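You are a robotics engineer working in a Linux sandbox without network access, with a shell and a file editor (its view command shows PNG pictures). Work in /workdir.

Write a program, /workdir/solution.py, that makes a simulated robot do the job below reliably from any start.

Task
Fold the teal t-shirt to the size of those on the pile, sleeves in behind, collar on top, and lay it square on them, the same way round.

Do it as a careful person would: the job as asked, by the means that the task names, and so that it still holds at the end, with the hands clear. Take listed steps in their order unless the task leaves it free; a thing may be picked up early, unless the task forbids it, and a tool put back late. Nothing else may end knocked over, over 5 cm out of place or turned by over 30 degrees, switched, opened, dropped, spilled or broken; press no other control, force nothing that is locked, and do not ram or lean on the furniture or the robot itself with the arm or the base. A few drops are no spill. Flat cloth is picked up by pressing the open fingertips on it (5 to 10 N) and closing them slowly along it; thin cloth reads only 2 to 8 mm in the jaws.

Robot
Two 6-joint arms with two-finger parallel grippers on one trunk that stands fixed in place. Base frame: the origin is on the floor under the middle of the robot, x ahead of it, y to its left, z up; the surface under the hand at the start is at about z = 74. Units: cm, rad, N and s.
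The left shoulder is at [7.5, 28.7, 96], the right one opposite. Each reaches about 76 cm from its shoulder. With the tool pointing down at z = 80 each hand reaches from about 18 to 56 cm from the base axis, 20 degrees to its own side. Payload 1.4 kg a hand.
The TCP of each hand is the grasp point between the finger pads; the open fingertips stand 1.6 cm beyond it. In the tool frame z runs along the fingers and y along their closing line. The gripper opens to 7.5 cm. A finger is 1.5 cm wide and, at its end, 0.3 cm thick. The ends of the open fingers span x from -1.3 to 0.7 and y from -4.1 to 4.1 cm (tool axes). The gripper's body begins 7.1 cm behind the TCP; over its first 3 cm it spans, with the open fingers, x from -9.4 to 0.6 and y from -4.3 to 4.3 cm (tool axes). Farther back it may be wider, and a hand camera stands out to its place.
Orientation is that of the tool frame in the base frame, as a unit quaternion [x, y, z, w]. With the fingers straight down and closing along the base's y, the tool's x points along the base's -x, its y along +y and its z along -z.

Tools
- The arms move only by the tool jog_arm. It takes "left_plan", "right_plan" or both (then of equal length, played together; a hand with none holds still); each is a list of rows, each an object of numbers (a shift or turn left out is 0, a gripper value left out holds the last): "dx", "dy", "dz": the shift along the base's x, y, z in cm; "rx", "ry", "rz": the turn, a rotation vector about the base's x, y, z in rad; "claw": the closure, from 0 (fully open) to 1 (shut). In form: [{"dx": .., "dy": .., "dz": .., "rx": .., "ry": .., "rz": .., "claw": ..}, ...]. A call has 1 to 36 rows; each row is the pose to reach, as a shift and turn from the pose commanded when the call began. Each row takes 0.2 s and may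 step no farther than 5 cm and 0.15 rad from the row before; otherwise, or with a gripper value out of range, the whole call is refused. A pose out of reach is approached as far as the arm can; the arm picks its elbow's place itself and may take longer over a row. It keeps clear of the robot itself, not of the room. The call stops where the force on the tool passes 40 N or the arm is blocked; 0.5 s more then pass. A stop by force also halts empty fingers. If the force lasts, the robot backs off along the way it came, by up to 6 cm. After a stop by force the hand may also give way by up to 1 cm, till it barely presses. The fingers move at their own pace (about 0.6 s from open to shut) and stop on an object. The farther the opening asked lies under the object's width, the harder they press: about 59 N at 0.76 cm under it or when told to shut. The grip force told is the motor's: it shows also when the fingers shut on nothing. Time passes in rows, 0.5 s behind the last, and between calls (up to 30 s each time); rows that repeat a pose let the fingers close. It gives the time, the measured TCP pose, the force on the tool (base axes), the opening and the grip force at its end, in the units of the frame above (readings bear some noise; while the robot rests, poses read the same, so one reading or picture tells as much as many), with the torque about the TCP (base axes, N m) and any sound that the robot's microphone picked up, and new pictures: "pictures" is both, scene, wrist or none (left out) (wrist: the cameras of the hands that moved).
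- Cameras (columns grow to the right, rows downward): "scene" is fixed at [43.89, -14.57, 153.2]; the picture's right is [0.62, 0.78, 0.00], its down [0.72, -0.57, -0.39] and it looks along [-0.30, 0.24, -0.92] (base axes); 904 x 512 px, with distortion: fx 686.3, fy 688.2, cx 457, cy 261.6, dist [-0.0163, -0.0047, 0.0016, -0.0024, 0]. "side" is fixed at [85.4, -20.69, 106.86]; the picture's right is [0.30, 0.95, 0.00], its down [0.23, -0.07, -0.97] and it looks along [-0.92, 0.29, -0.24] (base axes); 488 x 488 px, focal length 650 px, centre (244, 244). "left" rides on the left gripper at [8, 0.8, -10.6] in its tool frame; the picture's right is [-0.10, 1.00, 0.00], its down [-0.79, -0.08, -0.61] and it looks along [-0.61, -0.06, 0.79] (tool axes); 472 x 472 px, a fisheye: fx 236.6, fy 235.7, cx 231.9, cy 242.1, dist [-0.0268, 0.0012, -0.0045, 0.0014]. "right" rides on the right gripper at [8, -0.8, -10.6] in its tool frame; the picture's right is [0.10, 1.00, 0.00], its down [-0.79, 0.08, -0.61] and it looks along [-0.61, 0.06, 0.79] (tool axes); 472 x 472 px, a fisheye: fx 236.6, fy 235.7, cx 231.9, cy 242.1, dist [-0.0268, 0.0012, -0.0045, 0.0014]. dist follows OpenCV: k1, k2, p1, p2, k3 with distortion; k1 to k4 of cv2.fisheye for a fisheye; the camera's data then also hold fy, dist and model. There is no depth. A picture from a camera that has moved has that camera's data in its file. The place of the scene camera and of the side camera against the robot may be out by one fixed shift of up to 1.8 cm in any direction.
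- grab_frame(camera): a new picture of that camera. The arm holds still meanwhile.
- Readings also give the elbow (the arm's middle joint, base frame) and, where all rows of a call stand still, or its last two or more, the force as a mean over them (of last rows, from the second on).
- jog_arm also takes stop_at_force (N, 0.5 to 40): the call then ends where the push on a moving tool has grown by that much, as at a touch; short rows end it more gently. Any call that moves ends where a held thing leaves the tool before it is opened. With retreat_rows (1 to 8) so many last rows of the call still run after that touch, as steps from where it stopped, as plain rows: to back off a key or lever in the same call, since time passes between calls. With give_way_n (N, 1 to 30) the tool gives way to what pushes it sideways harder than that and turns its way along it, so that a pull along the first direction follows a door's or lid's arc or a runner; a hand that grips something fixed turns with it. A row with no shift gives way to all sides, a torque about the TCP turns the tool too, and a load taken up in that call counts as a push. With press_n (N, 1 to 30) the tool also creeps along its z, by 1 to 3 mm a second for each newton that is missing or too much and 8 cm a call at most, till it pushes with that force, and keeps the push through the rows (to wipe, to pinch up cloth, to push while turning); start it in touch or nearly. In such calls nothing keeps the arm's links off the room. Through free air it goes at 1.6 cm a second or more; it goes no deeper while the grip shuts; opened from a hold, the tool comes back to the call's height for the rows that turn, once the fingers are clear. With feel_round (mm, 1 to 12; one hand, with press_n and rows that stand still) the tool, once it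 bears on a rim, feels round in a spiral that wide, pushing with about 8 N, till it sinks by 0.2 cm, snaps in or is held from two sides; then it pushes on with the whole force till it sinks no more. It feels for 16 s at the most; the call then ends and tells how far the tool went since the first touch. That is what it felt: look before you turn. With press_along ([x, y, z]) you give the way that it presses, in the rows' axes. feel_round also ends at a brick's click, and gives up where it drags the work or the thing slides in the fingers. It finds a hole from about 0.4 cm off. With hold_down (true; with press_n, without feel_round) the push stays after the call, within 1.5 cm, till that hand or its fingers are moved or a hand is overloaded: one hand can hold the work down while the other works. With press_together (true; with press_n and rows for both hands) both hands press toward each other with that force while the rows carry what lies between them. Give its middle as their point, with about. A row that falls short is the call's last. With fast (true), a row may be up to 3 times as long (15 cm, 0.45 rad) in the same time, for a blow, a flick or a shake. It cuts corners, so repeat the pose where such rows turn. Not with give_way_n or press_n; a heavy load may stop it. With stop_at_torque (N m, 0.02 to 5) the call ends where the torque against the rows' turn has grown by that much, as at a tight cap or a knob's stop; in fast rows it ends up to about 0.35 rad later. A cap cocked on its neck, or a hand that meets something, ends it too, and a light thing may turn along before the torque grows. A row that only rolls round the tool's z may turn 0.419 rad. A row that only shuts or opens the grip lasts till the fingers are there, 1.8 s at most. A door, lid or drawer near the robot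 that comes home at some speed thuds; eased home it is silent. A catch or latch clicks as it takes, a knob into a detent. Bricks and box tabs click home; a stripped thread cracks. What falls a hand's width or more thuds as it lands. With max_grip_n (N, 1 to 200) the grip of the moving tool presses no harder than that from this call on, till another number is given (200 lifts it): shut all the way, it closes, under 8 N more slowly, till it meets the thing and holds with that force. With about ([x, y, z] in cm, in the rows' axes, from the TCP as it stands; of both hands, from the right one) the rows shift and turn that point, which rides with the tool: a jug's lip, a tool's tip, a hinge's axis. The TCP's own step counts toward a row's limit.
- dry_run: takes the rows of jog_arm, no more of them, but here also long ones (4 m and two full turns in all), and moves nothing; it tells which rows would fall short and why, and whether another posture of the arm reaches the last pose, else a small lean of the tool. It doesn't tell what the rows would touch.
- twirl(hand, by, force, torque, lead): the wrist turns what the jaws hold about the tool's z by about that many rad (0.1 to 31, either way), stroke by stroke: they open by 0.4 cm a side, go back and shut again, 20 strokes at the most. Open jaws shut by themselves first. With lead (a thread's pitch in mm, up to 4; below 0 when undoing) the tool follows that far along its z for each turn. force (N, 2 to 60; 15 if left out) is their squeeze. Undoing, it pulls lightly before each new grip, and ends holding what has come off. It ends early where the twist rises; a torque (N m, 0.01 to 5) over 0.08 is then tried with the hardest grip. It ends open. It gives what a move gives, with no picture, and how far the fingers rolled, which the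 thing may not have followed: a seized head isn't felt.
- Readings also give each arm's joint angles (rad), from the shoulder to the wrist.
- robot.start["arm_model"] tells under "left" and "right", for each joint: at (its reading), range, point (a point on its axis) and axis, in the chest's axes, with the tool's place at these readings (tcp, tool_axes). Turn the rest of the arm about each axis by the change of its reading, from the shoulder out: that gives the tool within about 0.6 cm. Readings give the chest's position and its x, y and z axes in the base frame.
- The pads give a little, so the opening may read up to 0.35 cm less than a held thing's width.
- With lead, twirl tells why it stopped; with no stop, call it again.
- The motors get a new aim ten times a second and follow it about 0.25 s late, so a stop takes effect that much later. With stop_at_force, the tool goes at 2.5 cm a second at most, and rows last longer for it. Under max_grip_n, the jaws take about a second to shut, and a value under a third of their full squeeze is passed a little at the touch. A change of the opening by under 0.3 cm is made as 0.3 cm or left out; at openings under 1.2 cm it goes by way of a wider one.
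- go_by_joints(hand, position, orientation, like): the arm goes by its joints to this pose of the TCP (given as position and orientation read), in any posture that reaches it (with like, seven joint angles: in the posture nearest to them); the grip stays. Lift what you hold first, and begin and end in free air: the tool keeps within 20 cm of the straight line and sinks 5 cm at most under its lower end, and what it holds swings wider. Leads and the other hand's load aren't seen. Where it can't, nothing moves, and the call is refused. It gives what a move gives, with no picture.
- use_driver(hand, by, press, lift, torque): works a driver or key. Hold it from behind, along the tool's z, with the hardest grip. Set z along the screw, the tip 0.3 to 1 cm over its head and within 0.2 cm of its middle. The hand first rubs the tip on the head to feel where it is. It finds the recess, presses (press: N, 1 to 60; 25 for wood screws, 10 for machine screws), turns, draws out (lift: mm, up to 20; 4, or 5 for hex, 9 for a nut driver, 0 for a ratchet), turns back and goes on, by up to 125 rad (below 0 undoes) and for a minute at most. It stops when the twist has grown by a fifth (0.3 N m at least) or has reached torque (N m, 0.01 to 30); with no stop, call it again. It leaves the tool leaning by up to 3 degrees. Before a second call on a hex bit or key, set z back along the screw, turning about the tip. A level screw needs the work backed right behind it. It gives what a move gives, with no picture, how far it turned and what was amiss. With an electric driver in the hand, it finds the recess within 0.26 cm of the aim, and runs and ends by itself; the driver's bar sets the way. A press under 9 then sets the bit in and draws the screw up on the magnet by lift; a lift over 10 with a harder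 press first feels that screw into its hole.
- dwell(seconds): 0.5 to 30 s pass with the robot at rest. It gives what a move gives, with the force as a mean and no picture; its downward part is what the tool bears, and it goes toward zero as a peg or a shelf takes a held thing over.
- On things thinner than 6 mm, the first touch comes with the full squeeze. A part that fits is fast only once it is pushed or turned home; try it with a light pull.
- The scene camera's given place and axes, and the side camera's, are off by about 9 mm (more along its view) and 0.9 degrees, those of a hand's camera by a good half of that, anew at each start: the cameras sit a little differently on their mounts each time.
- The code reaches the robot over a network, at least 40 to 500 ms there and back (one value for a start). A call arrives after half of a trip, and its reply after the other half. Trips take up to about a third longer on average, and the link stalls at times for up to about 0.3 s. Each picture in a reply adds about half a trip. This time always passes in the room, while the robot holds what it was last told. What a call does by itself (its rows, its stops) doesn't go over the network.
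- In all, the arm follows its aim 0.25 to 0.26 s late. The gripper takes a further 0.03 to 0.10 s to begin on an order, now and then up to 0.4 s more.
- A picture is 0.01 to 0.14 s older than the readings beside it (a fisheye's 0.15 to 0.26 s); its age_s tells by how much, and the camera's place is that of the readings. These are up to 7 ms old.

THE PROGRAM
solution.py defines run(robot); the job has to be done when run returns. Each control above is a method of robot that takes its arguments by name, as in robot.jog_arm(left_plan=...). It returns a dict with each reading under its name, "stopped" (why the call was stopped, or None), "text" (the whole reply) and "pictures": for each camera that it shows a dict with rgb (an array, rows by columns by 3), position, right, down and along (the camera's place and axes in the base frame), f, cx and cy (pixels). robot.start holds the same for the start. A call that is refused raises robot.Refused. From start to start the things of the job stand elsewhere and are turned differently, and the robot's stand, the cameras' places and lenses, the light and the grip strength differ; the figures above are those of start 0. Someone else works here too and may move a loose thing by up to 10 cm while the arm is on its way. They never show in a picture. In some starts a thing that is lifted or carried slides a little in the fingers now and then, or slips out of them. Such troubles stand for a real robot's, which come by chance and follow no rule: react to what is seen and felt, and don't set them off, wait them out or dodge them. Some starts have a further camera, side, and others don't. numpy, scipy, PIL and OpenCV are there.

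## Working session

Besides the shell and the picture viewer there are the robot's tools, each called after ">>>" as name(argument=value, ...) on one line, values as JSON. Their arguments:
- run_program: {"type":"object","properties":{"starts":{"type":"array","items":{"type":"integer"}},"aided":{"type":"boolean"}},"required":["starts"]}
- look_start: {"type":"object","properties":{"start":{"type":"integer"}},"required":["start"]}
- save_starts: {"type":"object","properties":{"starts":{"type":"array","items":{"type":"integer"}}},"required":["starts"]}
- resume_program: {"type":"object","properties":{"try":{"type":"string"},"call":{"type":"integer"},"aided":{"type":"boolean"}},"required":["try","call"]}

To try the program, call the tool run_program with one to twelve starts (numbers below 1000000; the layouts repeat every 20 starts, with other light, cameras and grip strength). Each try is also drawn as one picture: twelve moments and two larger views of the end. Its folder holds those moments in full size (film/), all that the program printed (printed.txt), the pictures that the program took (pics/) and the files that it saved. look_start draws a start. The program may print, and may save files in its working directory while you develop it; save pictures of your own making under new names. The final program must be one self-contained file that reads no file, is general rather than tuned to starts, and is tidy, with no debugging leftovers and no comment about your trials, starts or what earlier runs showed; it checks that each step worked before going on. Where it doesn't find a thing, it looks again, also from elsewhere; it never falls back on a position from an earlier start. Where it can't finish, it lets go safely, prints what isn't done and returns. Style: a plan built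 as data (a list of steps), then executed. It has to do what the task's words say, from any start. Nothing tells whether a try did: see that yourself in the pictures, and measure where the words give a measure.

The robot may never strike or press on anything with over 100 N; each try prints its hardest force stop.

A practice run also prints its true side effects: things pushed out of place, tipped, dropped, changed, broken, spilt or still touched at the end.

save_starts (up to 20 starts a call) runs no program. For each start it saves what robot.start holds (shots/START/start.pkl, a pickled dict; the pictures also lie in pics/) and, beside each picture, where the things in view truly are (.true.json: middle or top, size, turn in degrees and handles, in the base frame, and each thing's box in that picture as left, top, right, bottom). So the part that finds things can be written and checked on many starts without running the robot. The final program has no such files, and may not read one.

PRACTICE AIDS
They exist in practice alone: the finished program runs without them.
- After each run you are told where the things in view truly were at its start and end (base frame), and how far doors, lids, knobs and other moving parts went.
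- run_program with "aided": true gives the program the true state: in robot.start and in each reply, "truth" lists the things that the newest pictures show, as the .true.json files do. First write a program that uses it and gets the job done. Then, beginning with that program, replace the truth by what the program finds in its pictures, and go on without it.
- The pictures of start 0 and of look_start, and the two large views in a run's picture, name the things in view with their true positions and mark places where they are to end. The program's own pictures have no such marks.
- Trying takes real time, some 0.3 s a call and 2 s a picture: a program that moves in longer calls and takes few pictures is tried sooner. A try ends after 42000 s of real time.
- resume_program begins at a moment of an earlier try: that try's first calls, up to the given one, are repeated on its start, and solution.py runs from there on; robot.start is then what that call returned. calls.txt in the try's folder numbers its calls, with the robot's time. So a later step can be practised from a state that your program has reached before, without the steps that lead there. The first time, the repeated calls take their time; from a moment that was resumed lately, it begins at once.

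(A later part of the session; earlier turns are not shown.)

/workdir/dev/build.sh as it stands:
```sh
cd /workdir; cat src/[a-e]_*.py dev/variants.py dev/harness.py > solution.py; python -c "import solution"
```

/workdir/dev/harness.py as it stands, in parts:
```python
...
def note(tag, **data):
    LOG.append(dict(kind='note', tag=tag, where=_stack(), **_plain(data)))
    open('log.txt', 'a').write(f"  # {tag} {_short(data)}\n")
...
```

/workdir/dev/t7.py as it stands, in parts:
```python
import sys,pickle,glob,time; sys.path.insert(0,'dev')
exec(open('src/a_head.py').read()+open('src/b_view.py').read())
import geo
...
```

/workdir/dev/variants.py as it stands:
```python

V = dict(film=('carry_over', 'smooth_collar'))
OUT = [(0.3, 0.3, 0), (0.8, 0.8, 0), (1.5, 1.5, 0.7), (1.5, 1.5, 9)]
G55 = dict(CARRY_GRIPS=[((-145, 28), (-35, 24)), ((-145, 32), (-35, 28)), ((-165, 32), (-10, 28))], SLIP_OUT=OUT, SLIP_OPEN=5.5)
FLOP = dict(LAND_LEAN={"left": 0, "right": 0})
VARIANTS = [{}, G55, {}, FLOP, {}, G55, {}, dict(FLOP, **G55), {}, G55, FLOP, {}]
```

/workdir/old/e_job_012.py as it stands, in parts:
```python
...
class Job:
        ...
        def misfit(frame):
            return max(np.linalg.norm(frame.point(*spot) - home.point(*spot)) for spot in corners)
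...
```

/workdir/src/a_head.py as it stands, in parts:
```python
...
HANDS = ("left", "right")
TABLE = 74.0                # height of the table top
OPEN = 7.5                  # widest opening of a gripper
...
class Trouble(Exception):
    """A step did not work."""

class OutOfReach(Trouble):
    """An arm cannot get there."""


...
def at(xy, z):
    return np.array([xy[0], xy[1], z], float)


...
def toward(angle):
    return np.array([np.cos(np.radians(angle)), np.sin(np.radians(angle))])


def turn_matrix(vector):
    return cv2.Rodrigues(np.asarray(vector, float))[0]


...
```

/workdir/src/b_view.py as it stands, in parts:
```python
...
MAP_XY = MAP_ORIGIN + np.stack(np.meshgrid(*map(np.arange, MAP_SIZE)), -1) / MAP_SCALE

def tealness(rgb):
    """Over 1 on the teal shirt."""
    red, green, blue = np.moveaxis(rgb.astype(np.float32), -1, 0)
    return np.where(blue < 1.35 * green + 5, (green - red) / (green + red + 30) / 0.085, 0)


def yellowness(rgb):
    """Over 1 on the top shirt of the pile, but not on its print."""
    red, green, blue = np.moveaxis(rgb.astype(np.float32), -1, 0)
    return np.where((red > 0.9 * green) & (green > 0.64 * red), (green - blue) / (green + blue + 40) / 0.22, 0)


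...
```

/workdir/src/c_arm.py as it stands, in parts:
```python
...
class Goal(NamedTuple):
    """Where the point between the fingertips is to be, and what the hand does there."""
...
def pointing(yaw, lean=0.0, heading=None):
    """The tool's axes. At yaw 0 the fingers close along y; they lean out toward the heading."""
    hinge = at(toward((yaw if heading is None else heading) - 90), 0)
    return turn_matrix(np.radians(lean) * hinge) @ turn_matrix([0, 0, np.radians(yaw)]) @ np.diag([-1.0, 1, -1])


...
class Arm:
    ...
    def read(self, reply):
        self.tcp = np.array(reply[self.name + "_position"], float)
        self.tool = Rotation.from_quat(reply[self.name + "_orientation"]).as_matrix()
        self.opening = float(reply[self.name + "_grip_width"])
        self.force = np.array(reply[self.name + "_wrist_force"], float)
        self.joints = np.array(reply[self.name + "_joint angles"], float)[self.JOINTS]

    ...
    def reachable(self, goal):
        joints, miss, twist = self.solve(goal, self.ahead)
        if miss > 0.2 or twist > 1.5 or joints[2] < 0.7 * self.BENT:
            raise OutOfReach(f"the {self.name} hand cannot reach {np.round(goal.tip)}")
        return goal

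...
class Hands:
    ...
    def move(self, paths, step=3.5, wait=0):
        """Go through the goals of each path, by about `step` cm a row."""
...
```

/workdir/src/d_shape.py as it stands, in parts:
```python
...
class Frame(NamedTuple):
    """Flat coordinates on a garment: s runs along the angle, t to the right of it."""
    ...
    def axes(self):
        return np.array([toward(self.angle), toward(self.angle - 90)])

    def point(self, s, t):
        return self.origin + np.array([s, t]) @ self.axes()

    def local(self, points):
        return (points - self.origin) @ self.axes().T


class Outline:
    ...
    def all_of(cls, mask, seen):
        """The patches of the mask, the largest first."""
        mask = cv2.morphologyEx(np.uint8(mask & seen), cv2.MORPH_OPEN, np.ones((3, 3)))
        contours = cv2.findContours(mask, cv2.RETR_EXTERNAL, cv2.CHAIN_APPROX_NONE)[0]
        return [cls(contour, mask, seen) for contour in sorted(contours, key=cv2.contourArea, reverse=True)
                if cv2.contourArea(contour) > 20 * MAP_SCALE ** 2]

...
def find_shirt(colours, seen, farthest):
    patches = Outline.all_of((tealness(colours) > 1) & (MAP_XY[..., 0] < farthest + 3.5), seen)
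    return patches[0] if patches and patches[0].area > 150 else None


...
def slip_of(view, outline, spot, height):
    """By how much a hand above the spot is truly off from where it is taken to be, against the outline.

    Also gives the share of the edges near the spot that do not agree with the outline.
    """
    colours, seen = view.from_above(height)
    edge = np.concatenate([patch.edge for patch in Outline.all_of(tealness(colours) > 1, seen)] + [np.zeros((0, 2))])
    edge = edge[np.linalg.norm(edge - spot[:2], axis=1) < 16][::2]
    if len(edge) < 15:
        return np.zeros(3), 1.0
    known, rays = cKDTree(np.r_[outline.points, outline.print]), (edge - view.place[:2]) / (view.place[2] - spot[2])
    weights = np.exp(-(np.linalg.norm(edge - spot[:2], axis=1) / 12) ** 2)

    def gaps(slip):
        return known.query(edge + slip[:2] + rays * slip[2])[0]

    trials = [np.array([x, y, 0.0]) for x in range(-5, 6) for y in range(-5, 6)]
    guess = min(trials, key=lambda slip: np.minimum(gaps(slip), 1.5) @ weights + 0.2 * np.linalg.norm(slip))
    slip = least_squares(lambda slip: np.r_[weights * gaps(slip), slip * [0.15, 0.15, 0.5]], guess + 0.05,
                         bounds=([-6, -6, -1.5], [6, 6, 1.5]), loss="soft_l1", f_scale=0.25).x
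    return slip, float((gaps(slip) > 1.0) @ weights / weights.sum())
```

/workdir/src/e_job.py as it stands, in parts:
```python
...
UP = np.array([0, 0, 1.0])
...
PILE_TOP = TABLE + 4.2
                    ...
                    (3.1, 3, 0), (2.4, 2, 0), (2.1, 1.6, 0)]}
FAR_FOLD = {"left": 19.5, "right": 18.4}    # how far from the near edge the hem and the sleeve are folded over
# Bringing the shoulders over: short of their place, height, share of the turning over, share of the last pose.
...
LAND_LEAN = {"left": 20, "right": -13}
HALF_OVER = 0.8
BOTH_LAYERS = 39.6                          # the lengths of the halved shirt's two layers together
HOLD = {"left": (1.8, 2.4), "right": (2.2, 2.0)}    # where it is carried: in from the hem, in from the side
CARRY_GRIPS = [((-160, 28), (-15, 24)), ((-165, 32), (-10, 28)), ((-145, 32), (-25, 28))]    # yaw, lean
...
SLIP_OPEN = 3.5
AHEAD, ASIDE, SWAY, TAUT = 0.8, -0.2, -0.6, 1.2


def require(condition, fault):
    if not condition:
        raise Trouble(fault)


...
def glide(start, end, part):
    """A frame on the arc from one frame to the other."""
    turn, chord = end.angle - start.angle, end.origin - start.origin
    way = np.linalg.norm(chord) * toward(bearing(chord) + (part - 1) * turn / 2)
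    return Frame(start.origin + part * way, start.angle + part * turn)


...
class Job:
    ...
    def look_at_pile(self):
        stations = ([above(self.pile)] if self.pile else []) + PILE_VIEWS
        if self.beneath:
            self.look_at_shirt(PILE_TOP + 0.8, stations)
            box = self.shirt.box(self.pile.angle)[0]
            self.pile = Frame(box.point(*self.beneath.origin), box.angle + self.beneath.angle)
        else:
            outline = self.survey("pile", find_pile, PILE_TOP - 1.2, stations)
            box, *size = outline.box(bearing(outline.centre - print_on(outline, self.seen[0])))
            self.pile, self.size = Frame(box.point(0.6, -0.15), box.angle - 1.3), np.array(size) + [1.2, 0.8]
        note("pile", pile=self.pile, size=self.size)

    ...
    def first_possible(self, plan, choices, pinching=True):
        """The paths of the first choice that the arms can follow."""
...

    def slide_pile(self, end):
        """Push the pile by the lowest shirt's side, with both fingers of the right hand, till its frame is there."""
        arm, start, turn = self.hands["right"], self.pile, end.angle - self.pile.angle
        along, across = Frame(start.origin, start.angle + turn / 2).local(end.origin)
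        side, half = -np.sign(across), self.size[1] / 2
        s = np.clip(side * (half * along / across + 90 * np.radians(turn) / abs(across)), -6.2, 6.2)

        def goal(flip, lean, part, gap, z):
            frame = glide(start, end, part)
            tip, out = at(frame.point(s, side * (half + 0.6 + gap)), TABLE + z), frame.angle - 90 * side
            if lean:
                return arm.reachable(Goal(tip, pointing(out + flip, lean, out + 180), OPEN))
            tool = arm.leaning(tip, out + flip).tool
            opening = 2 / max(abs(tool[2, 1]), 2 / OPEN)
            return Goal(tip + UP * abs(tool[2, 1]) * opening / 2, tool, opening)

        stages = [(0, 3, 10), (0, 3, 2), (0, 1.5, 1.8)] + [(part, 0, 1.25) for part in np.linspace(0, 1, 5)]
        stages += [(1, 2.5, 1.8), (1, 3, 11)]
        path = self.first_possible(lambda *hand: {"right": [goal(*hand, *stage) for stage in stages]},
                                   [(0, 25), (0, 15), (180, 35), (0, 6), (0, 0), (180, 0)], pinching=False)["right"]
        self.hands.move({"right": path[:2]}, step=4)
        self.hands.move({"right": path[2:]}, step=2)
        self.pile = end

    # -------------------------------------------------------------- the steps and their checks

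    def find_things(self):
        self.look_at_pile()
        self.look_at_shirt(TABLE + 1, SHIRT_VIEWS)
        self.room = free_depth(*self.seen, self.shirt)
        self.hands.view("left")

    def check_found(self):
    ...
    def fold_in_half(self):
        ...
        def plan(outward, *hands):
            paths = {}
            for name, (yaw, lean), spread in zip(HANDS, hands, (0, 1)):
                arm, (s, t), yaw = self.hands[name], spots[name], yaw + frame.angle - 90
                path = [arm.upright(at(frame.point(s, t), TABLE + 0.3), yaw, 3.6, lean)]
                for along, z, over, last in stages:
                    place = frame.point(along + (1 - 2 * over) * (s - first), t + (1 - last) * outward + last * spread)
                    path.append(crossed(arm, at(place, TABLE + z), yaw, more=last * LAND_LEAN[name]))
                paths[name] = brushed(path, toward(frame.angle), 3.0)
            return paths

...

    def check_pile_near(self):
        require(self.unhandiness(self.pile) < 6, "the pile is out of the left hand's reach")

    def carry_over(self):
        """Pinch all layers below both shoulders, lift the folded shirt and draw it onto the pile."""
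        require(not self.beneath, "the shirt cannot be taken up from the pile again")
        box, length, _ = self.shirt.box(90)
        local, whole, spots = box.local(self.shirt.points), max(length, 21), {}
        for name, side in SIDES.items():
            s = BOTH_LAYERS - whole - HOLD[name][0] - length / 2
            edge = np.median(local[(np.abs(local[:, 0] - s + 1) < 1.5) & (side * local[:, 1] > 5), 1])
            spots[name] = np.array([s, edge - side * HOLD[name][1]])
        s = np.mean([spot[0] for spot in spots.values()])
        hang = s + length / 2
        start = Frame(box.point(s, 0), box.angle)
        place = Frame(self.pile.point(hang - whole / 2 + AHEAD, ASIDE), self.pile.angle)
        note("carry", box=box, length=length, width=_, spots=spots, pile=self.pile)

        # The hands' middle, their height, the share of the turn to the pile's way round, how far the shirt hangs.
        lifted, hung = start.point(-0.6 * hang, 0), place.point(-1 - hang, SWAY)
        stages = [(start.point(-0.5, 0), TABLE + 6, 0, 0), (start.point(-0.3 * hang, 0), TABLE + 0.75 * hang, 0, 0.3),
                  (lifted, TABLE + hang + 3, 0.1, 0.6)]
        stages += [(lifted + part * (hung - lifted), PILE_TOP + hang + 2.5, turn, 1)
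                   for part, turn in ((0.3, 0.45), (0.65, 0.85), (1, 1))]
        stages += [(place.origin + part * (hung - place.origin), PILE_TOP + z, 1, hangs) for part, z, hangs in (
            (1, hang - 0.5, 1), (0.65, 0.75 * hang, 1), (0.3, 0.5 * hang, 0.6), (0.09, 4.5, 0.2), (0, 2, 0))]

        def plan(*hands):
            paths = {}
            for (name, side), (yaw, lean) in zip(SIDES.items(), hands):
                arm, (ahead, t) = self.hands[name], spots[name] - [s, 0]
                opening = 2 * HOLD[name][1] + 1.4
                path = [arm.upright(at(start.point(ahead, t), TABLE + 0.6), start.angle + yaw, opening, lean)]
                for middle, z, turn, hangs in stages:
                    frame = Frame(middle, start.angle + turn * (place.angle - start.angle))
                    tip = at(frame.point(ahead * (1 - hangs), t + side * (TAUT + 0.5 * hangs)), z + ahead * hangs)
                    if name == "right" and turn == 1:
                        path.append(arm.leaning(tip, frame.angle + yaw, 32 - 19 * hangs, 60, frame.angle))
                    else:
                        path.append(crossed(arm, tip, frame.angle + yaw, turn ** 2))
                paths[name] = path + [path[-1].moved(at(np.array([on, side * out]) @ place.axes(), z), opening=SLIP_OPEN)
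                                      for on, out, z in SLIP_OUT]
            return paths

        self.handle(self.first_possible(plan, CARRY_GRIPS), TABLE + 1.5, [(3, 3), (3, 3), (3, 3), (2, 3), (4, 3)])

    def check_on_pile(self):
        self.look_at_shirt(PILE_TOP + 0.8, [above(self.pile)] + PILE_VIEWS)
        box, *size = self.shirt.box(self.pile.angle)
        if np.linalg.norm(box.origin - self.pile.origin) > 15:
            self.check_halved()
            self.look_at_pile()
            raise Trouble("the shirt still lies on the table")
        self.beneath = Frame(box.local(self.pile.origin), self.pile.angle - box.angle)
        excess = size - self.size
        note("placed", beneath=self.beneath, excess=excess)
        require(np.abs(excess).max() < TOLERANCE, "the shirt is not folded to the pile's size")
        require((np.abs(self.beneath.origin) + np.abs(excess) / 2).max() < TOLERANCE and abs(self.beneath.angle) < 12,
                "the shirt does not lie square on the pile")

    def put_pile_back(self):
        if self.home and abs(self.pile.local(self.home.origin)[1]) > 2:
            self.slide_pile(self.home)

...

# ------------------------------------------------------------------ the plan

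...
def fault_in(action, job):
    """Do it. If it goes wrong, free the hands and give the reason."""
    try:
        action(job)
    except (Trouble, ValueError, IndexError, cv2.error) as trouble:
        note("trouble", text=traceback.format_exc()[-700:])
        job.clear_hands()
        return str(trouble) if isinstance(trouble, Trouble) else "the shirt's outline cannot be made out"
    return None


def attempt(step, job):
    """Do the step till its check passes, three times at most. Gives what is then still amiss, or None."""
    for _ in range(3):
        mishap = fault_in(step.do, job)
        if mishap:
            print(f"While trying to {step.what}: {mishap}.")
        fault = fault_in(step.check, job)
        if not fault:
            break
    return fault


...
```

View /workdir/view/s.jpg

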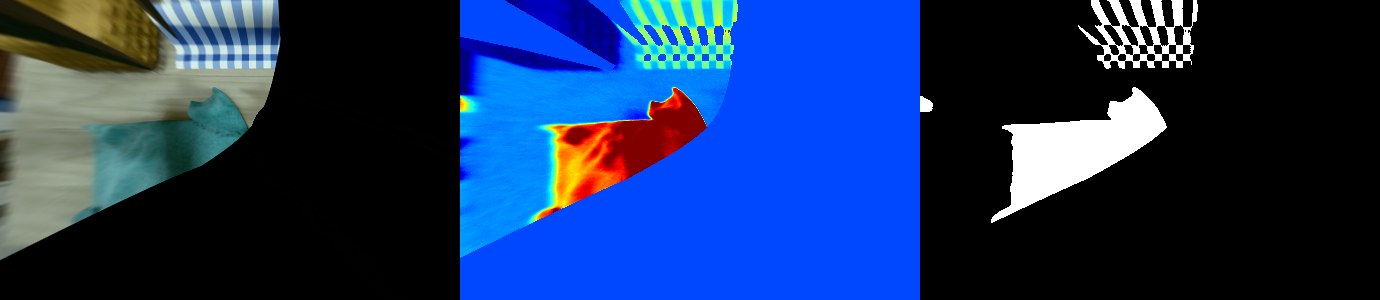

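```bash
cd /workdir && mkdir -p old/src025 && cp src/* old/src025/ && python - <<'E'
import re
def sub(f,a,b):
    s=open(f).read(); assert s.count(a)==1,(f,a,s.count(a)); open(f,'w').write(s.replace(a,b))
B,D,J='src/b_view.py','src/d_shape.py','src/e_job.py'
sub(B,'''def tealness(rgb):
    """Over 1 on the teal shirt."""
    red, green, blue = np.moveaxis(rgb.astype(np.float32), -1, 0)
    return np.where(blue < 1.35 * green + 5, (green - red) / (green + red + 30) / 0.085, 0)
''','''def tealness(rgb):
    """About 3.5 on the teal shirt and -1 on the table; a colour cast shifts both alike."""
    red, green, blue = np.moveaxis(rgb.astype(np.float32), -1, 0)
    return np.where(blue < 1.35 * green + 5, (green - red) / (green + red + 30) / 0.085, 0)


def teal(colours, seen):
    """Which pixels of a map show the teal shirt."""
    value = tealness(colours) * seen
    return value > max(1, np.percentile(np.r_[value[value > 1], 0], 85) - 3)
''')
sub(D,"Outline.all_of((tealness(colours) > 1) & (MAP_XY","Outline.all_of(teal(colours, seen) & (MAP_XY")
sub(D,"Outline.all_of(tealness(colours) > 1, seen)]","Outline.all_of(teal(colours, seen), seen)]")
sub('src/a_head.py','''class OutOfReach(Trouble):''','''class PastMending(Trouble):
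    """A step did not work, and another try cannot put that right."""


class OutOfReach(Trouble):''')
s=open(J).read()
a=s.index("    def slide_pile(self, end):"); b=s.index("    # -------------------------------------------------------------- the steps")
s=s[:a]+'''    def push_pile(self, end):
        """Push the pile's side with the flat of the right hand's fingers, till its frame is there."""
        arm, start, turn = self.hands["right"], self.pile, end.angle - self.pile.angle
        along, across = Frame(start.origin, start.angle + turn / 2).local(end.origin)
        side, half = -np.sign(across), self.size[1] / 2
        s = np.clip(side * (half * along / across + 90 * np.radians(turn) / abs(across)), -6.2, 6.2)

        def goal(lean, part, gap, z):
            frame = glide(start, end, part)
            tip, out = at(frame.point(s, side * (half + 0.6 + gap)), TABLE + z), frame.angle - 90 * side
            for forward in np.radians(np.arange(0, 41, 2)):
                tool = turn_matrix(forward * at(frame.axes()[1], 0)) @ pointing(out, lean, out + 180)
                opening = 0.8 / max(np.sin(forward), 0.8 / OPEN)    # both fingers have to stay low
                with suppress(OutOfReach):
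                    return arm.reachable(Goal(tip + UP * np.sin(forward) * opening / 2, tool, opening))
            raise OutOfReach("the right hand cannot reach the pile's side")

        stages = [(0, 3, 10), (0, 3, 1.9), (0, 1.5, 1.4)]
        stages += [(part, 0, PUSH_HEIGHT) for part in np.linspace(0, 1, 2 + int(abs(across) / 3))]
        stages += [(1, 2.5, 1.8), (1, 3, 11)]
        path = self.first_possible(lambda lean: {"right": [goal(lean, *stage) for stage in stages]},
                                   PUSH_LEANS, pinching=False)["right"]
        note("push", start=start, end=end, s=s, openings=[goal.opening for goal in path])
        self.hands.move({"right": path[:2]}, step=4)
        for leg in [path[2:4]] + [[goal] for goal in path[4:-2]] + [path[-2:]] if PUSH_LEGS else [path[2:]]:
            self.hands.move({"right": leg}, step=PUSH_STEP)
        self.pile = end

    def slide_pile(self, misfit):
        """Push the pile sideways along arcs, as long as that makes the misfit of its frame much less."""
        for _ in range(3):
            self.look_at_pile()
            origin, angle = self.pile
            ends = [(abs(far) + 0.2 * abs(turn) + 0.3 * abs(drift),
                     Frame(origin + far * toward(angle + turn / 2 + 90 + drift), angle + turn))
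                    for far in range(-28, 29) for drift in range(-10, 11, 5) for turn in range(-60, 61, 4)
                    if abs(far) > 1 and abs(9.5 * np.tan(np.radians(drift)) + 90 * np.radians(turn) / abs(far)) < 9]
            end = min(ends, key=lambda end: end[0] + 8 * misfit(end[1]))[1]
            note("handy", now=self.pile, bad=misfit(self.pile), end=end, then=misfit(end))
            if misfit(self.pile) < misfit(end) + 1.5:
                return
            self.push_pile(end)
        self.look_at_pile()

'''+s[b:]
a=s.index("        self.look_at_pile()\n        self.home = self.home or"); b=s.index("    def check_pile_near")
s=s[:a]+'''        self.slide_pile(self.unhandiness)

'''+s[b:]
s=s.replace('''        note("push", start''','''        self.home = self.home or start
        note("push", start''')
a=s.index("    def put_pile_back"); b=s.index("# ------------------------------------------------------------------ the plan")
s=s[:a]+'''    def displacement(self, pile):
        """By how many cm a pile with this frame is out of its place, 10 degrees counting as 1."""
        return np.linalg.norm(pile.origin - self.home.origin) + abs(pile.angle - self.home.angle) / 10

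    def put_pile_back(self):
        if self.home:
            self.slide_pile(self.displacement)

    def check_pile_back(self):
        self.home and note("back", off=self.pile.local(self.home.origin), turn=self.home.angle - self.pile.angle)
        require(not self.home or np.linalg.norm(self.pile.origin - self.home.origin) < 4.5
                and abs(self.pile.angle - self.home.angle) < 25, "the pile is not back in its place")


'''+s[b:]
open(J,'w').write(s)
sub(J,'''def require(condition, fault):
    if not condition:
        raise Trouble(fault)''','''def require(condition, fault, kind=Trouble):
    if not condition:
        raise kind(fault)''')
sub(J,'''        require(not self.beneath, "the shirt cannot be taken up from the pile again")\n''','')
sub(J,'''"the shirt is not folded to the pile's size")''','''"the shirt is not folded to the pile's size", PastMending)''')
sub(J,'''"the shirt does not lie square on the pile")''','''"the shirt does not lie square on the pile", PastMending)''')
sub(J,'''return str(trouble) if isinstance(trouble, Trouble) else "the shirt's outline cannot be made out"''','''return trouble if isinstance(trouble, Trouble) else Trouble("the shirt's outline cannot be made out")''')
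sub(J,"        if not fault:\n            break","        if not fault or isinstance(fault, PastMending):\n            break")
s=open(J).read(); s=s.replace("PILE_TOP + 0.8","PILE_TOP + 1.5"); open(J,'w').write(s)
sub(J,'FAR_FOLD = {"left": 19.5, "right": 18.4}','FAR_FOLD = {"left": 19.9, "right": 18.2}')
sub(J,'HALF_OVER = 0.8\n','HALF_OVER, SPREAD = 0.6, 0.4\n')
sub(J,"zip(HANDS, hands, (0, 1))","zip(HANDS, hands, (0, SPREAD))")
sub(J,'''BOTH_LAYERS = 39.6                          # the lengths of the halved shirt's two layers together
HOLD = {"left": (1.8, 2.4), "right": (2.2, 2.0)}''','''HOLD = {"left": (1.5, 2.4), "right": (1.7, 2.3)}''')
sub(J,"s = BOTH_LAYERS - whole - HOLD[name][0] - length / 2","s = 25.25 - 0.35 * whole - length / 2 - HOLD[name][0]")
sub(J,"AHEAD, ASIDE, SWAY, TAUT = 0.8, -0.2, -0.6, 1.2",'''AHEAD, ASIDE, SWAY, TAUT, TWIST, ROLL = 1.1, -0.2, 0, 1.2, -5, 0
LANDING = [(1, 0.97, 1), (0.65, 0.83, 1), (0.3, 0.62, 0.6), (0.08, 0.43, 0.3), (0, 0.28, 0.1)]
PUSH_HEIGHT, PUSH_LEANS, PUSH_LEGS, PUSH_STEP = 0.9, [(4,), (15,)], False, 1.5''')
sub(J,"AHEAD, ASIDE), self.pile.angle)","AHEAD, ASIDE), self.pile.angle + TWIST)")
sub(J,'''        stages += [(place.origin + part * (hung - place.origin), PILE_TOP + z, 1, hangs) for part, z, hangs in (
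            (1, hang - 0.5, 1), (0.65, 0.75 * hang, 1), (0.3, 0.5 * hang, 0.6), (0.09, 4.5, 0.2), (0, 2, 0))]
''','''        stages += [(place.origin + part * (hung - place.origin), PILE_TOP + high * hang, 1, hangs)
                   for part, high, hangs in LANDING] + [(place.origin, PILE_TOP + 2, 1, 0)]
''')
sub(J,'''                for middle, z, turn, hangs in stages:
                    frame = Frame(middle, start''','''                roll = turn_matrix(np.radians(ROLL) * side * at(start.axes()[0], 0))
                path[0] = path[0]._replace(tool=roll @ path[0].tool)
                for middle, z, turn, hangs in stages:
                    frame = Frame(middle, start''')
sub(J,"[(3, 3), (3, 3), (3, 3), (2, 3), (4, 3)]","[(3, 3), (3, 3), (3, 3), (3, 3), (4, 3)]")
open('dev/variants.py','w').write('''
V = dict(film=('carry_over',))
R = dict(ROLL=4)
OLD = dict(LANDING=[(1, 0.97, 1), (0.65, 0.75, 1), (0.3, 0.5, 0.6), (0.09, 0.3, 0.2), (0.04, 0.2, 0.1)])
LG = dict(PUSH_LEGS=True)
VARIANTS = [{}, R, LG, R | LG, OLD | LG, R | OLD, {}, R, LG, R | LG, OLD, R | OLD | LG]
''')
E
sh dev/build.sh; cat dev/fake.py | head -70; python - <<'E'
import numpy as np,cv2
# roll sign: rotating about +s (heading) by +a moves +t (right) downward?
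s=np.array([1,0,0.]); t=np.array([0,-1,0.]); print(cv2.Rodrigues(0.1*s)[0]@t)
E
```

```text
# kinematic stand-in: canned flat shapes, no physics; only to catch coding errors
import sys,pickle,os,copy; sys.path.insert(0,'/workdir'); import numpy as np, cv2
import solution as S; sys.path.insert(0,'/workdir/dev'); import cm
from scipy.spatial.transform import Rotation
num=int(sys.argv[1]); start=pickle.load(open(f'/workdir/shots/4/start.pkl','rb'))
d=f'/tmp/fake_start{num}'; os.makedirs(d,exist_ok=True); os.chdir(d); open('log.txt','w')
def poly(P): return np.int32([[(x+20)*4,(y+100)*4] for x,y in P])
F=S.Frame(np.array([35.,-14]),90); PF=S.Frame(np.array([28.,-32]),10)
def fr(P,F=F): return [F.point(*p) for p in P]
STATES=[[(33.5,19),(42,18),(47,16.5),(44.5,5),(49,2),(51,7),(56.5,7),(52,-5),(44,-15),(36,-22),(32,-22),(30.5,-19)],
 fr([(-1.5,-5.2),(0,0),(-1.5,5.2),(2.1,13.4),(8,26),(15.5,21.5),(16,16.7),(41.1,16.5),(41.1,-9),(0.7,-9.3)]),
 fr([(-1.5,-5.2),(0,0),(-1.5,5.2),(0.7,9.4),(41.1,9),(41.1,-9),(0.7,-9.3)]),
 fr([(25,-5.2),(23.5,0),(25,5.2),(23,9.4),(3,9),(3,-9),(23,-9.3)]),
 fr([(0,-9),(0,9),(21,9),(23,5),(22,0),(23,-5),(21,-9)],PF),
 fr([(0,-9),(0,9),(21,9),(23,5),(22,0),(23,-5),(21,-9)],S.Frame(PF.point(2,1),4)),
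 fr([(0,-9),(0,9),(21,9),(23,5),(22,0),(23,-5),(21,-9)],PF)]
class Fake:
    class Refused(Exception): pass
    def __init__(s):
        s.start=copy.deepcopy(start); s.arms={h:S.Arm(h,start) for h in S.HANDS}; s.t=0; s.state=0
        s.cmd={h:(a.tcp,a.tool) for h,a in s.arms.items()}
        s.cam={h:start['pictures'][h] for h in S.HANDS}
        s.rel={h:((np.array(c['position'])-s.cmd[h][0])@s.cmd[h][1],np.array([c[n] for n in('right','down','along')])@s.cmd[h][1]) for h,c in s.cam.items()}
        s.start['pictures']={h:s.pic(h) for h in S.HANDS}
    def pic(s,h):
        a=s.arms[h]; c=dict(s.cam[h]); c['position']=a.tcp+a.tool@s.rel[h][0]; c['right'],c['down'],c['along']=s.rel[h][1]@a.tool.T
        m=np.zeros((800,600,3),np.uint8); m[:]=(120,70,30); m[160:640,160:480]=(200,180,150)
        cv2.fillPoly(m,[poly(fr([(0,-9),(0,9),(21.5,9),(21.5,-9)],PF))],(230,175,30)); cv2.circle(m,tuple(map(int,poly([PF.point(8,0)])[0])),15,(240,130,70),-1)
        cv2.fillPoly(m,[poly(STATES[min(s.state,6)])],(40,140,125))
        if s.state==3: cv2.circle(m,tuple(map(int,poly([F.point(12.5+3*(s.t<70),0)])[0])),14,(240,130,70),-1)
        v=S.View.__new__(S.View); v.focal=np.array([c['f'],c['fy']]); v.centre=np.array([c['cx'],c['cy']]); v.dist=np.array(c['dist']); v.axes=np.array([c['right'],c['down'],c['along']])
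        r=v.rays(np.stack(np.meshgrid(np.arange(472.),np.arange(472.)),-1)); k=(75-c['position'][2])/np.minimum(r[...,2],-1e-3)
        c['rgb']=cv2.remap(m,np.float32((c['position'][0]+k*r[...,0]+20)*4),np.float32((c['position'][1]+k*r[...,1]+100)*4),1); return c
    def reply(s):
        r=dict(truth=[],time_s=round(s.t,1),stopped=None,text='',pictures={})
        for h,a in s.arms.items():
            r.update({h+'_position':a.tcp.round(2).tolist(),h+'_orientation':Rotation.from_matrix(a.tool).as_quat(),h+'_grip_width':a.opening,h+'_joint angles':np.insert(a.joints,2,0),h+'_wrist_force':[0,0,9],h+'_grasp_force':0})
        return r
    def grab_frame(s,camera): s.t+=0.3; r=s.reply(); r['pictures']={camera:s.pic(camera)} if camera in S.HANDS else {}; return r
    def dwell(s,seconds): return s.reply()
    def dry_run(s,**kw): return dict(text='')
    def jog_arm(s,**kw):
        opened=False; Q={h:[a.joints] for h,a in s.arms.items()}
        for h,a in s.arms.items():
            if h+'_plan' not in kw: continue
            assert 1<=len(kw[h+'_plan'])<=36
            p0,R0=s.cmd[h]; lp,lR=p0,R0
            for row in kw[h+'_plan']:
                p=p0+[row['dx'],row['dy'],row['dz']]; R=S.turn_matrix([row['rx'],row['ry'],row['rz']])@R0
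                assert np.linalg.norm(p-lp)<=5 and np.linalg.norm(S.turn_vector(R@lR.T))<=0.15; lp,lR=p,R
                q,miss,_=a.solve(S.Goal(p+S.TIP*R[:,2],R,0),a.joints)
                if miss>1.5: print('unreachable',h,p,miss)
                e=q-a.joints; a.joints=np.where(e>a.LAG_UP,q-a.LAG_UP,np.where(e<-a.LAG_DOWN,q+a.LAG_DOWN,a.joints))
                tip,tool=a.truly(a.joints)[:2]
                if tip[2]<74.2: a.joints=a.solve(S.Goal(S.at(tip,74.2),tool,0),a.joints)[0]
                Q[h].append(q); w=max(0.3,7.5*(1-row['claw'])); opened|=a.opening<0.5 and w>0.5 and h=='right'; a.opening=w
            s.cmd[h]=(p,R); a.tcp,a.tool=a.forward(a.joints)[:2]; n=len(kw[h+'_plan'])
        c=[cm.clearance(s.arms,{h:q[min(i,len(q)-1)] for h,q in Q.items()}) for i in range(n+1)]; c=np.array([(a,min(b.values())) for a,b in c])
        if c.min()<1.5: print('tight',S._stack(),c.min(0).round(1),c.argmin(0),n)
        s.state+=opened; s.t+=0.2*n+0.8
        return s.reply()
S.View.mount=lambda s:None
S.run(Fake()); print(open('log.txt').read()[-int(sys.argv[2]):])
[ 0.         -0.99500417 -0.09983342]
```

```bash
cd /workdir && python dev/fake.py 3900 100000 | grep -v "# miss\|# dry\|dry_run\|grab_frame\|jog_arm" | cut -c1-220 | tail -32
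```

```text
The shirt lies folded on the pile.
  # variant {'film': ['carry_over'], 'ROLL': 4, 'PUSH_LEGS': True}
  # pile {'pile': [[37.74, -30.39], 7.94], 'size': [21.54, 17.97]}
  # place {'near': 28.0, 'shoulder': -14.0, 'room': [19.25, 82.75]}
  # slip {'name': 'left', 'slip': [-0.39, -0.56, -0.14], 'doubt': 0.0, 'goal': [45.72, 13.76, 74.2]}
  # slip {'name': 'right', 'slip': [-0.25, -0.25, 0.01], 'doubt': 0.0, 'goal': [32.41, -21.0, 74.2]}
  # held {'widths': {'left': 0.3, 'right': 0.3}}
  # laid {'length': 43.13, 'width': 25.68, 'sleeve': 35.21, 'area': 1159.56}
  # flat {'frame': [[25.37, -15.69], 89.01], 'hem': [41.13, 24.78], 'cuff': [10.8, 34.21]}
  # slip {'name': 'left', 'slip': [-0.0, 0.25, -0.0], 'doubt': 0.0, 'goal': [50.87, 25.01, 74.2]}
  # slip {'name': 'right', 'slip': [0.32, -0.53, 0.02], 'doubt': 0.0, 'goal': [59.77, -5.48, 74.2]}
  # held {'widths': {'left': 0.3, 'right': 0.3}}
  # strip {'length': 42.57, 'widths': [18.53, 18.64, 18.52, 18.15, 18.02]}
  # half {'frame': [[25.39, -15.44], 89.08], 'spots': {'left': [2.54, 0.63], 'right': [2.59, 17.78]}, 'hem': 42.44, 'drag': 17.84, 'land': 22.63}
  # chosen {'choice': [0, [-70, 20], [72, 24]]}
  # slip {'name': 'left', 'slip': [-0.08, -0.79, -0.29], 'doubt': 0.0, 'goal': [26.06, -12.91, 74.3]}
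  # slip {'name': 'right', 'slip': [0.01, -0.2, -0.04], 'doubt': 0.0, 'goal': [43.21, -13.14, 74.3]}
  # held {'widths': {'left': 0.3, 'right': 0.3}}
  # halved {'length': 21.25, 'width': 18.5}
  # collar {'ends': [12.25, 12.75, 12.5, 11.75, 11.75, 12.25, 12.75, 12.25]}
  # halved {'length': 21.25, 'width': 18.5}
  # collar {'ends': [15.25, 15.75, 15.5, 14.75, 14.75, 15.25, 15.75, 15.25]}
  # pile {'pile': [[37.79, -30.07], 8.62], 'size': [21.66, 18.03]}
  # handy {'now': [[37.79, -30.07], 8.62], 'bad': 1.32, 'end': [[37.44, -27.09], 4.62], 'then': 0.06}
  # carry {'box': [[34.5, -0.37], 90.0], 'length': 21.25, 'width': 18.5, 'spots': {'left': [5.69, -6.85], 'right': [5.49, 6.95]}, 'pile': [[37.79, -30.07], 8.62]}
  # chosen {'choice': [[-160, 28], [-15, 24]]}
  # slip {'name': 'left', 'slip': [-0.04, -0.92, 0.66], 'doubt': 0.0, 'goal': [27.65, 5.31, 74.6]}
  # slip {'name': 'right', 'slip': [-0.23, -0.16, 0.59], 'doubt': 0.0, 'goal': [41.45, 5.11, 74.6]}
  # held {'widths': {'left': 0.3, 'right': 0.3}}
  # placed {'beneath': [[1.29, 0.07], -2.0], 'excess': [-1.99, -2.4]}
```

```bash
cd /workdir && sed -i 's/np.array(\[28.,-32\]),10)/np.array([28.,-38]),10)/' dev/fake.py && python dev/fake.py 3900 100000 | grep -v "# miss\|# dry\|dry_run\|grab_frame\|jog_arm\|slip" | cut -c1-240 | tail -22
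```

```text
  # chosen {'choice': [4]}
  # push {'start': [[37.7, -35.61], 7.98], 'end': [[37.56, -27.61], 3.98], 's': -1.58, 'openings': [7.5, 7.5, 7.5, 7.5, 7.5, 7.5, 7.5, 7.5, 7.5]}
  # pile {'pile': [[37.7, -35.6], 8.08], 'size': [21.67, 18.05]}
  # trouble {'text': 'Traceback (most recent call last):\n  File "/workdir/solution.py", line 1095, in fault_in\n    action(job)\n    ~~~~~~^^^^^\n  File "/workdir/solution.py", line 997, in check_pile_near\n    require(self.unhandiness(sel
  # pile {'pile': [[37.75, -35.99], 9.21], 'size': [21.7, 18.01]}
  # handy {'now': [[37.75, -35.99], 9.21], 'bad': 8.58, 'end': [[36.93, -27.02], 1.21], 'then': 0.07}
  # chosen {'choice': [4]}
  # push {'start': [[37.75, -35.99], 9.21], 'end': [[36.93, -27.02], 1.21], 's': -1.4, 'openings': [7.5, 7.5, 7.5, 7.5, 7.5, 7.5, 7.5, 7.5, 7.5, 7.5]}
  # pile {'pile': [[37.71, -35.51], 8.5], 'size': [21.65, 18.02]}
  # handy {'now': [[37.71, -35.51], 8.5], 'bad': 7.93, 'end': [[37.5, -27.51], 4.5], 'then': 0.0}
  # chosen {'choice': [4]}
  # push {'start': [[37.71, -35.51], 8.5], 'end': [[37.5, -27.51], 4.5], 's': -1.58, 'openings': [7.5, 7.5, 7.5, 7.5, 7.5, 7.5, 7.5, 7.5, 7.5]}
  # pile {'pile': [[37.71, -35.57], 8.29], 'size': [21.66, 18.02]}
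  # handy {'now': [[37.71, -35.57], 8.29], 'bad': 8.03, 'end': [[37.53, -27.57], 4.29], 'then': 0.0}
  # chosen {'choice': [4]}
  # push {'start': [[37.71, -35.57], 8.29], 'end': [[37.53, -27.57], 4.29], 's': -1.58, 'openings': [7.5, 7.5, 7.5, 7.5, 7.5, 7.5, 7.5, 7.5, 7.5]}
  # pile {'pile': [[37.75, -35.58], 8.21], 'size': [21.67, 18.03]}
  # trouble {'text': 'Traceback (most recent call last):\n  File "/workdir/solution.py", line 1095, in fault_in\n    action(job)\n    ~~~~~~^^^^^\n  File "/workdir/solution.py", line 997, in check_pile_near\n    require(self.unhandiness(sel
  # pile {'pile': [[37.75, -35.99], 9.02], 'size': [21.68, 18.0]}
  # handy {'now': [[37.75, -35.99], 9.02], 'bad': 0.06, 'end': [[38.06, -37.97], 9.02], 'then': 1.99}
  # back {'off': [-0.01, 0.03], 'turn': -0.25}
```

>>> run_program(starts=[3843,3868,3891,3917,3920,3946,3961,3987,4009,4039,4053,4070], aided=true)

```text
start 3843: the program ran to its end; ended at 170 s after 68 calls; force stops 0; side effects: none; picture: runs/026_start3843/film.png
truly, at the start (base frame, cm): teal t-shirt middle [42.8, 2.5, 75.2], its own corners (two of the hem, then the upper outer ends) [[45.0, 20.9, 75.1], [41.5, 16.9, 74.2], [55.3, 11.0, 74.8], [47.0, -6.3, 74.6]], the middle of its top edge [49.2, -14.0, 74.2], 46% lying open; folded yellow t-shirt middle [48.0, -37.9, 77.1], turned -122.0 degrees; folded white t-shirt middle [47.8, -37.1, 75.0], turned -124.0 degrees
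truly, at the end (base frame, cm): teal t-shirt middle [46.6, -35.7, 79.7], its own corners (two of the hem, then the upper outer ends) [[55.3, -35.1, 79.3], [48.7, -42.5, 79.7], [44.8, -35.1, 78.7], [48.3, -36.3, 78.9]], the middle of its top edge [55.2, -43.3, 78.3], 30% lying open; folded yellow t-shirt middle [47.1, -35.9, 77.1], turned -125.0 degrees; folded white t-shirt middle [47.5, -35.5, 75.0], turned -116.0 degrees; wooden cruet stand middle [73.6, -34.0, 75.3], turned 90.0 degrees
The shirt lies folded on the pile.

start 3868: the program ran to its end; ended at 131 s after 64 calls; force stops 0; side effects: none; picture: runs/026_start3868/film.png
truly, at the start (base frame, cm): teal t-shirt middle [42.7, -8.5, 75.2], its own corners (two of the hem, then the upper outer ends) [[49.6, 8.7, 75.1], [45.2, 5.8, 74.2], [57.0, -3.6, 74.8], [44.5, -18.1, 74.6]], the middle of its top edge [44.6, -26.1, 74.2], 47% lying open; folded yellow t-shirt middle [38.4, -49.8, 77.1], turned -105.0 degrees; folded white t-shirt middle [38.2, -49.6, 75.0], turned -107.0 degrees
truly, at the end (base frame, cm): teal t-shirt middle [38.9, -48.5, 79.7], its own corners (two of the hem, then the upper outer ends) [[47.1, -46.1, 79.4], [43.9, -53.8, 79.1], [43.2, -44.6, 79.7], [38.9, -49.2, 79.8]], the middle of its top edge [49.0, -53.3, 78.3], 28% lying open; folded yellow t-shirt middle [39.1, -48.4, 77.1], turned -106.0 degrees; folded white t-shirt middle [38.9, -48.6, 75.0], turned -106.0 degrees
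Not done: lay the shirt square on the pile (the shirt is not folded to the pile's size).

start 3891: the program ran to its end; ended at 158 s after 95 calls; force stops 0; side effects: none; picture: runs/026_start3891/film.png
truly, at the start (base frame, cm): teal t-shirt middle [36.6, -11.9, 75.2], its own corners (two of the hem, then the upper outer ends) [[40.3, 6.3, 75.1], [36.5, 2.6, 74.2], [49.8, -4.5, 74.9], [40.1, -21.0, 74.6]], the middle of its top edge [41.6, -28.9, 74.2], 47% lying open; folded yellow t-shirt middle [50.4, -49.9, 77.1], turned -87.0 degrees; folded white t-shirt middle [50.5, -49.5, 75.0], turned -89.0 degrees
truly, at the end (base frame, cm): teal t-shirt middle [51.7, -48.2, 79.6], its own corners (two of the hem, then the upper outer ends) [[56.6, -42.6, 79.0], [58.4, -52.3, 79.3], [53.5, -44.4, 80.1], [52.0, -48.2, 79.8]], the middle of its top edge [63.9, -48.5, 78.2], 30% lying open; folded yellow t-shirt middle [51.9, -48.8, 77.1], turned -81.0 degrees; folded white t-shirt middle [52.8, -47.9, 75.0], turned -86.0 degrees
Not done: lay the shirt square on the pile (the shirt is not folded to the pile's size).

start 3917: the program ran to its end; ended at 150 s after 79 calls; force stops 0; side effects: none; picture: runs/026_start3917/film.png
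truly, at the start (base frame, cm): teal t-shirt middle [37.2, -8.7, 75.2], its own corners (two of the hem, then the upper outer ends) [[39.5, 9.7, 75.1], [36.0, 5.8, 74.2], [49.8, -0.3, 74.9], [41.4, -17.5, 74.6]], the middle of its top edge [43.5, -25.3, 74.2], 47% lying open; folded yellow t-shirt middle [40.4, -47.6, 77.1], turned -74.0 degrees; folded white t-shirt middle [40.2, -46.8, 75.0], turned -76.0 degrees
truly, at the end (base frame, cm): teal t-shirt middle [40.1, -47.6, 79.5], its own corners (two of the hem, then the upper outer ends) [[45.1, -40.9, 79.0], [47.9, -50.6, 79.1], [41.1, -41.9, 79.9], [41.8, -48.4, 79.1]], the middle of its top edge [51.6, -44.6, 78.3], 30% lying open; folded yellow t-shirt middle [40.6, -46.9, 77.1], turned -74.0 degrees; folded white t-shirt middle [40.7, -46.6, 75.0], turned -74.0 degrees; wooden cruet stand middle [68.6, -44.0, 75.3], turned 90.0 degrees
The shirt lies folded on the pile.

start 3920: the program ran to its end; ended at 142 s after 74 calls; force stops 0; side effects: none; picture: runs/026_start3920/film.png
truly, at the start (base frame, cm): teal t-shirt middle [39.4, 2.7, 75.2], its own corners (two of the hem, then the upper outer ends) [[42.2, 21.0, 75.1], [38.6, 17.2, 74.2], [52.2, 10.7, 74.9], [43.3, -6.2, 74.6]], the middle of its top edge [45.2, -14.0, 74.2], 47% lying open; folded yellow t-shirt middle [45.3, -38.8, 77.1], turned -102.0 degrees; folded white t-shirt middle [45.1, -38.8, 75.0], turned -104.0 degrees
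truly, at the end (base frame, cm): teal t-shirt middle [45.0, -37.6, 79.5], its own corners (two of the hem, then the upper outer ends) [[54.5, -34.5, 78.8], [50.5, -43.1, 79.1], [49.4, -35.1, 79.2], [45.5, -38.9, 79.4]], the middle of its top edge [55.4, -42.3, 78.3], 30% lying open; folded yellow t-shirt middle [45.4, -37.4, 77.1], turned -103.0 degrees; folded white t-shirt middle [45.0, -37.6, 75.0], turned -105.0 degrees; wooden cruet stand middle [73.6, -34.0, 75.3], turned 90.0 degrees
The shirt lies folded on the pile.

start 3946: the program ran to its end; ended at 131 s after 67 calls; force stops 0; side effects: none; picture: runs/026_start3946/film.png
truly, at the start (base frame, cm): teal t-shirt middle [33.9, -9.5, 75.2], its own corners (two of the hem, then the upper outer ends) [[41.1, 7.6, 75.1], [36.7, 4.7, 74.2], [48.3, -4.8, 74.8], [35.5, -19.1, 74.6]], the middle of its top edge [35.5, -27.2, 74.2], 47% lying open; folded yellow t-shirt middle [44.9, -46.7, 77.1], turned -95.0 degrees; folded white t-shirt middle [44.7, -46.8, 75.0], turned -98.0 degrees
truly, at the end (base frame, cm): teal t-shirt middle [44.3, -45.2, 79.5], its own corners (two of the hem, then the upper outer ends) [[51.3, -40.9, 79.2], [49.9, -49.5, 79.1], [47.1, -39.5, 79.4], [45.8, -48.5, 79.8]], the middle of its top edge [56.1, -48.1, 78.3], 27% lying open; folded yellow t-shirt middle [44.8, -45.4, 77.1], turned -97.0 degrees; folded white t-shirt middle [44.6, -46.0, 75.0], turned -99.0 degrees; wooden cruet stand middle [73.6, -44.0, 75.3], turned 90.0 degrees
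The shirt lies folded on the pile.

start 3961: the program ran to its end; ended at 138 s after 63 calls; force stops 0; side effects: none; picture: runs/026_start3961/film.png
truly, at the start (base frame, cm): teal t-shirt middle [35.4, 1.2, 75.2], its own corners (two of the hem, then the upper outer ends) [[38.2, 19.5, 75.1], [34.6, 15.7, 74.2], [48.2, 9.2, 74.9], [39.3, -7.7, 74.6]], the middle of its top edge [41.2, -15.5, 74.2], 47% lying open; folded yellow t-shirt middle [37.7, -45.8, 77.1], turned -79.0 degrees; folded white t-shirt middle [37.7, -44.8, 75.0], turned -81.0 degrees
truly, at the end (base frame, cm): teal t-shirt middle [36.6, -44.4, 79.4], its own corners (two of the hem, then the upper outer ends) [[43.2, -37.1, 78.7], [42.9, -48.4, 78.9], [38.9, -42.3, 79.1], [36.6, -41.9, 79.1]], the middle of its top edge [47.9, -42.4, 78.3], 31% lying open; folded yellow t-shirt middle [37.7, -45.5, 77.1], turned -78.0 degrees; folded white t-shirt middle [37.5, -44.0, 75.0], turned -82.0 degrees
The shirt lies folded on the pile.

start 3987: the program ran to its end; ended at 145 s after 68 calls; force stops 0; side effects: none; picture: runs/026_start3987/film.png
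truly, at the start (base frame, cm): teal t-shirt middle [30.7, -2.2, 75.2], its own corners (two of the hem, then the upper outer ends) [[36.2, 15.5, 75.1], [32.0, 12.2, 74.2], [44.5, 3.9, 74.9], [33.3, -11.6, 74.6]], the middle of its top edge [34.0, -19.6, 74.2], 47% lying open; folded yellow t-shirt middle [32.5, -40.8, 77.1], turned -71.0 degrees; folded white t-shirt middle [32.3, -40.3, 75.0], turned -74.0 degrees; checked napkin middle [68.9, -0.5, 75.3], its own corners [[83.1, 14.2, 74.0], [57.3, 17.0, 74.0], [58.0, -17.0, 74.0], [74.2, -18.6, 74.0]], 65% lying open
truly, at the end (base frame, cm): teal t-shirt middle [32.6, -40.1, 79.8], its own corners (two of the hem, then the upper outer ends) [[38.4, -34.0, 79.0], [38.6, -42.1, 79.1], [35.3, -44.7, 79.7], [34.1, -40.1, 79.8]], the middle of its top edge [43.4, -37.6, 78.3], 28% lying open; folded yellow t-shirt middle [32.7, -39.6, 77.1], turned -76.0 degrees; folded white t-shirt middle [32.6, -39.3, 75.0], turned -77.0 degrees; bread basket middle [69.0, 34.0, 76.0], turned 90.0 degrees
Not done: lay the shirt square on the pile (the shirt is not folded to the pile's size).

start 4009: the program ran to its end; ended at 126 s after 73 calls; force stops 0; side effects: none; picture: runs/026_start4009/film.png
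truly, at the start (base frame, cm): teal t-shirt middle [42.6, 7.1, 75.2], its own corners (two of the hem, then the upper outer ends) [[46.1, 25.3, 75.1], [42.3, 21.6, 74.2], [55.7, 14.7, 74.8], [46.2, -2.0, 74.6]], the middle of its top edge [47.8, -9.8, 74.2], 47% lying open; folded yellow t-shirt middle [47.8, -35.4, 77.1], turned -77.0 degrees; folded white t-shirt middle [47.7, -34.5, 75.0], turned -79.0 degrees
truly, at the end (base frame, cm): teal t-shirt middle [47.3, -34.4, 79.6], its own corners (two of the hem, then the upper outer ends) [[52.3, -28.8, 79.7], [53.1, -35.8, 79.0], [49.9, -29.6, 78.7], [48.8, -34.4, 79.8]], the middle of its top edge [58.9, -33.6, 78.4], 29% lying open; folded yellow t-shirt middle [47.5, -35.1, 77.1], turned -77.0 degrees; folded white t-shirt middle [47.4, -34.4, 75.0], turned -80.0 degrees; wooden cruet stand middle [73.6, -29.0, 75.3], turned 90.0 degrees
The shirt lies folded on the pile.

start 4039: the program ran to its end; ended at 175 s after 78 calls; force stops 0; side effects: none; picture: runs/026_start4039/film.png
truly, at the start (base frame, cm): teal t-shirt middle [36.5, 5.4, 75.2], its own corners (two of the hem, then the upper outer ends) [[45.9, 21.4, 75.1], [41.1, 19.2, 74.2], [51.4, 8.2, 74.8], [36.9, -4.4, 74.6]], the middle of its top edge [35.7, -12.3, 74.2], 47% lying open; folded yellow t-shirt middle [40.2, -39.7, 77.1], turned -112.0 degrees; folded white t-shirt middle [40.0, -38.9, 75.0], turned -114.0 degrees
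truly, at the end (base frame, cm): teal t-shirt middle [40.5, -39.2, 79.6], its own corners (two of the hem, then the upper outer ends) [[46.8, -37.0, 79.2], [43.2, -46.9, 79.4], [44.4, -34.8, 80.4], [41.4, -41.6, 80.1]], the middle of its top edge [50.4, -45.9, 78.3], 29% lying open; folded yellow t-shirt middle [40.8, -39.1, 77.1], turned -114.0 degrees; folded white t-shirt middle [40.4, -38.6, 75.0], turned -118.0 degrees; wooden cruet stand middle [68.6, -34.0, 75.3], turned 90.0 degrees
Not done: lay the shirt square on the pile (the shirt is not folded to the pile's size).

start 4053: the program ran to its end; ended at 120 s after 63 calls; force stops 0; side effects: none; picture: runs/026_start4053/film.png
truly, at the start (base frame, cm): teal t-shirt middle [47.9, -3.9, 75.2], its own corners (two of the hem, then the upper outer ends) [[57.4, 12.0, 75.1], [52.6, 9.8, 74.2], [62.8, -1.2, 74.9], [48.2, -13.7, 74.6]], the middle of its top edge [47.0, -21.6, 74.2], 47% lying open; folded yellow t-shirt middle [45.6, -40.3, 77.1], turned -91.0 degrees; folded white t-shirt middle [45.4, -40.1, 75.0], turned -93.0 degrees
truly, at the end (base frame, cm): teal t-shirt middle [44.7, -39.6, 79.5], its own corners (two of the hem, then the upper outer ends) [[52.5, -37.6, 79.4], [52.2, -46.8, 79.4], [46.8, -39.2, 79.4], [43.7, -34.0, 79.3]], the middle of its top edge [56.4, -39.8, 78.3], 30% lying open; folded yellow t-shirt middle [45.6, -39.3, 77.1], turned -91.0 degrees; folded white t-shirt middle [45.5, -39.4, 75.0], turned -92.0 degrees
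The shirt lies folded on the pile.

start 4070: the program ran to its end; ended at 169 s after 75 calls; force stops 0; side effects: none; picture: runs/026_start4070/film.png
truly, at the start (base frame, cm): teal t-shirt middle [33.3, 0.1, 75.2], its own corners (two of the hem, then the upper outer ends) [[39.2, 17.7, 75.1], [34.9, 14.5, 74.2], [47.3, 5.9, 74.8], [35.7, -9.4, 74.6]], the middle of its top edge [36.2, -17.4, 74.2], 48% lying open; folded yellow t-shirt middle [45.3, -40.6, 77.1], turned -74.0 degrees; folded white t-shirt middle [45.2, -39.9, 75.0], turned -76.0 degrees
truly, at the end (base frame, cm): teal t-shirt middle [44.0, -40.2, 79.5], its own corners (two of the hem, then the upper outer ends) [[49.2, -33.7, 79.6], [52.2, -43.3, 79.1], [43.6, -38.5, 79.4], [46.2, -38.7, 80.0]], the middle of its top edge [55.7, -37.8, 78.3], 31% lying open; folded white t-shirt middle [45.2, -39.8, 75.0], turned -74.0 degrees; wooden cruet stand middle [73.6, -39.0, 75.3], turned 90.0 degrees
The shirt lies folded on the pile.
```

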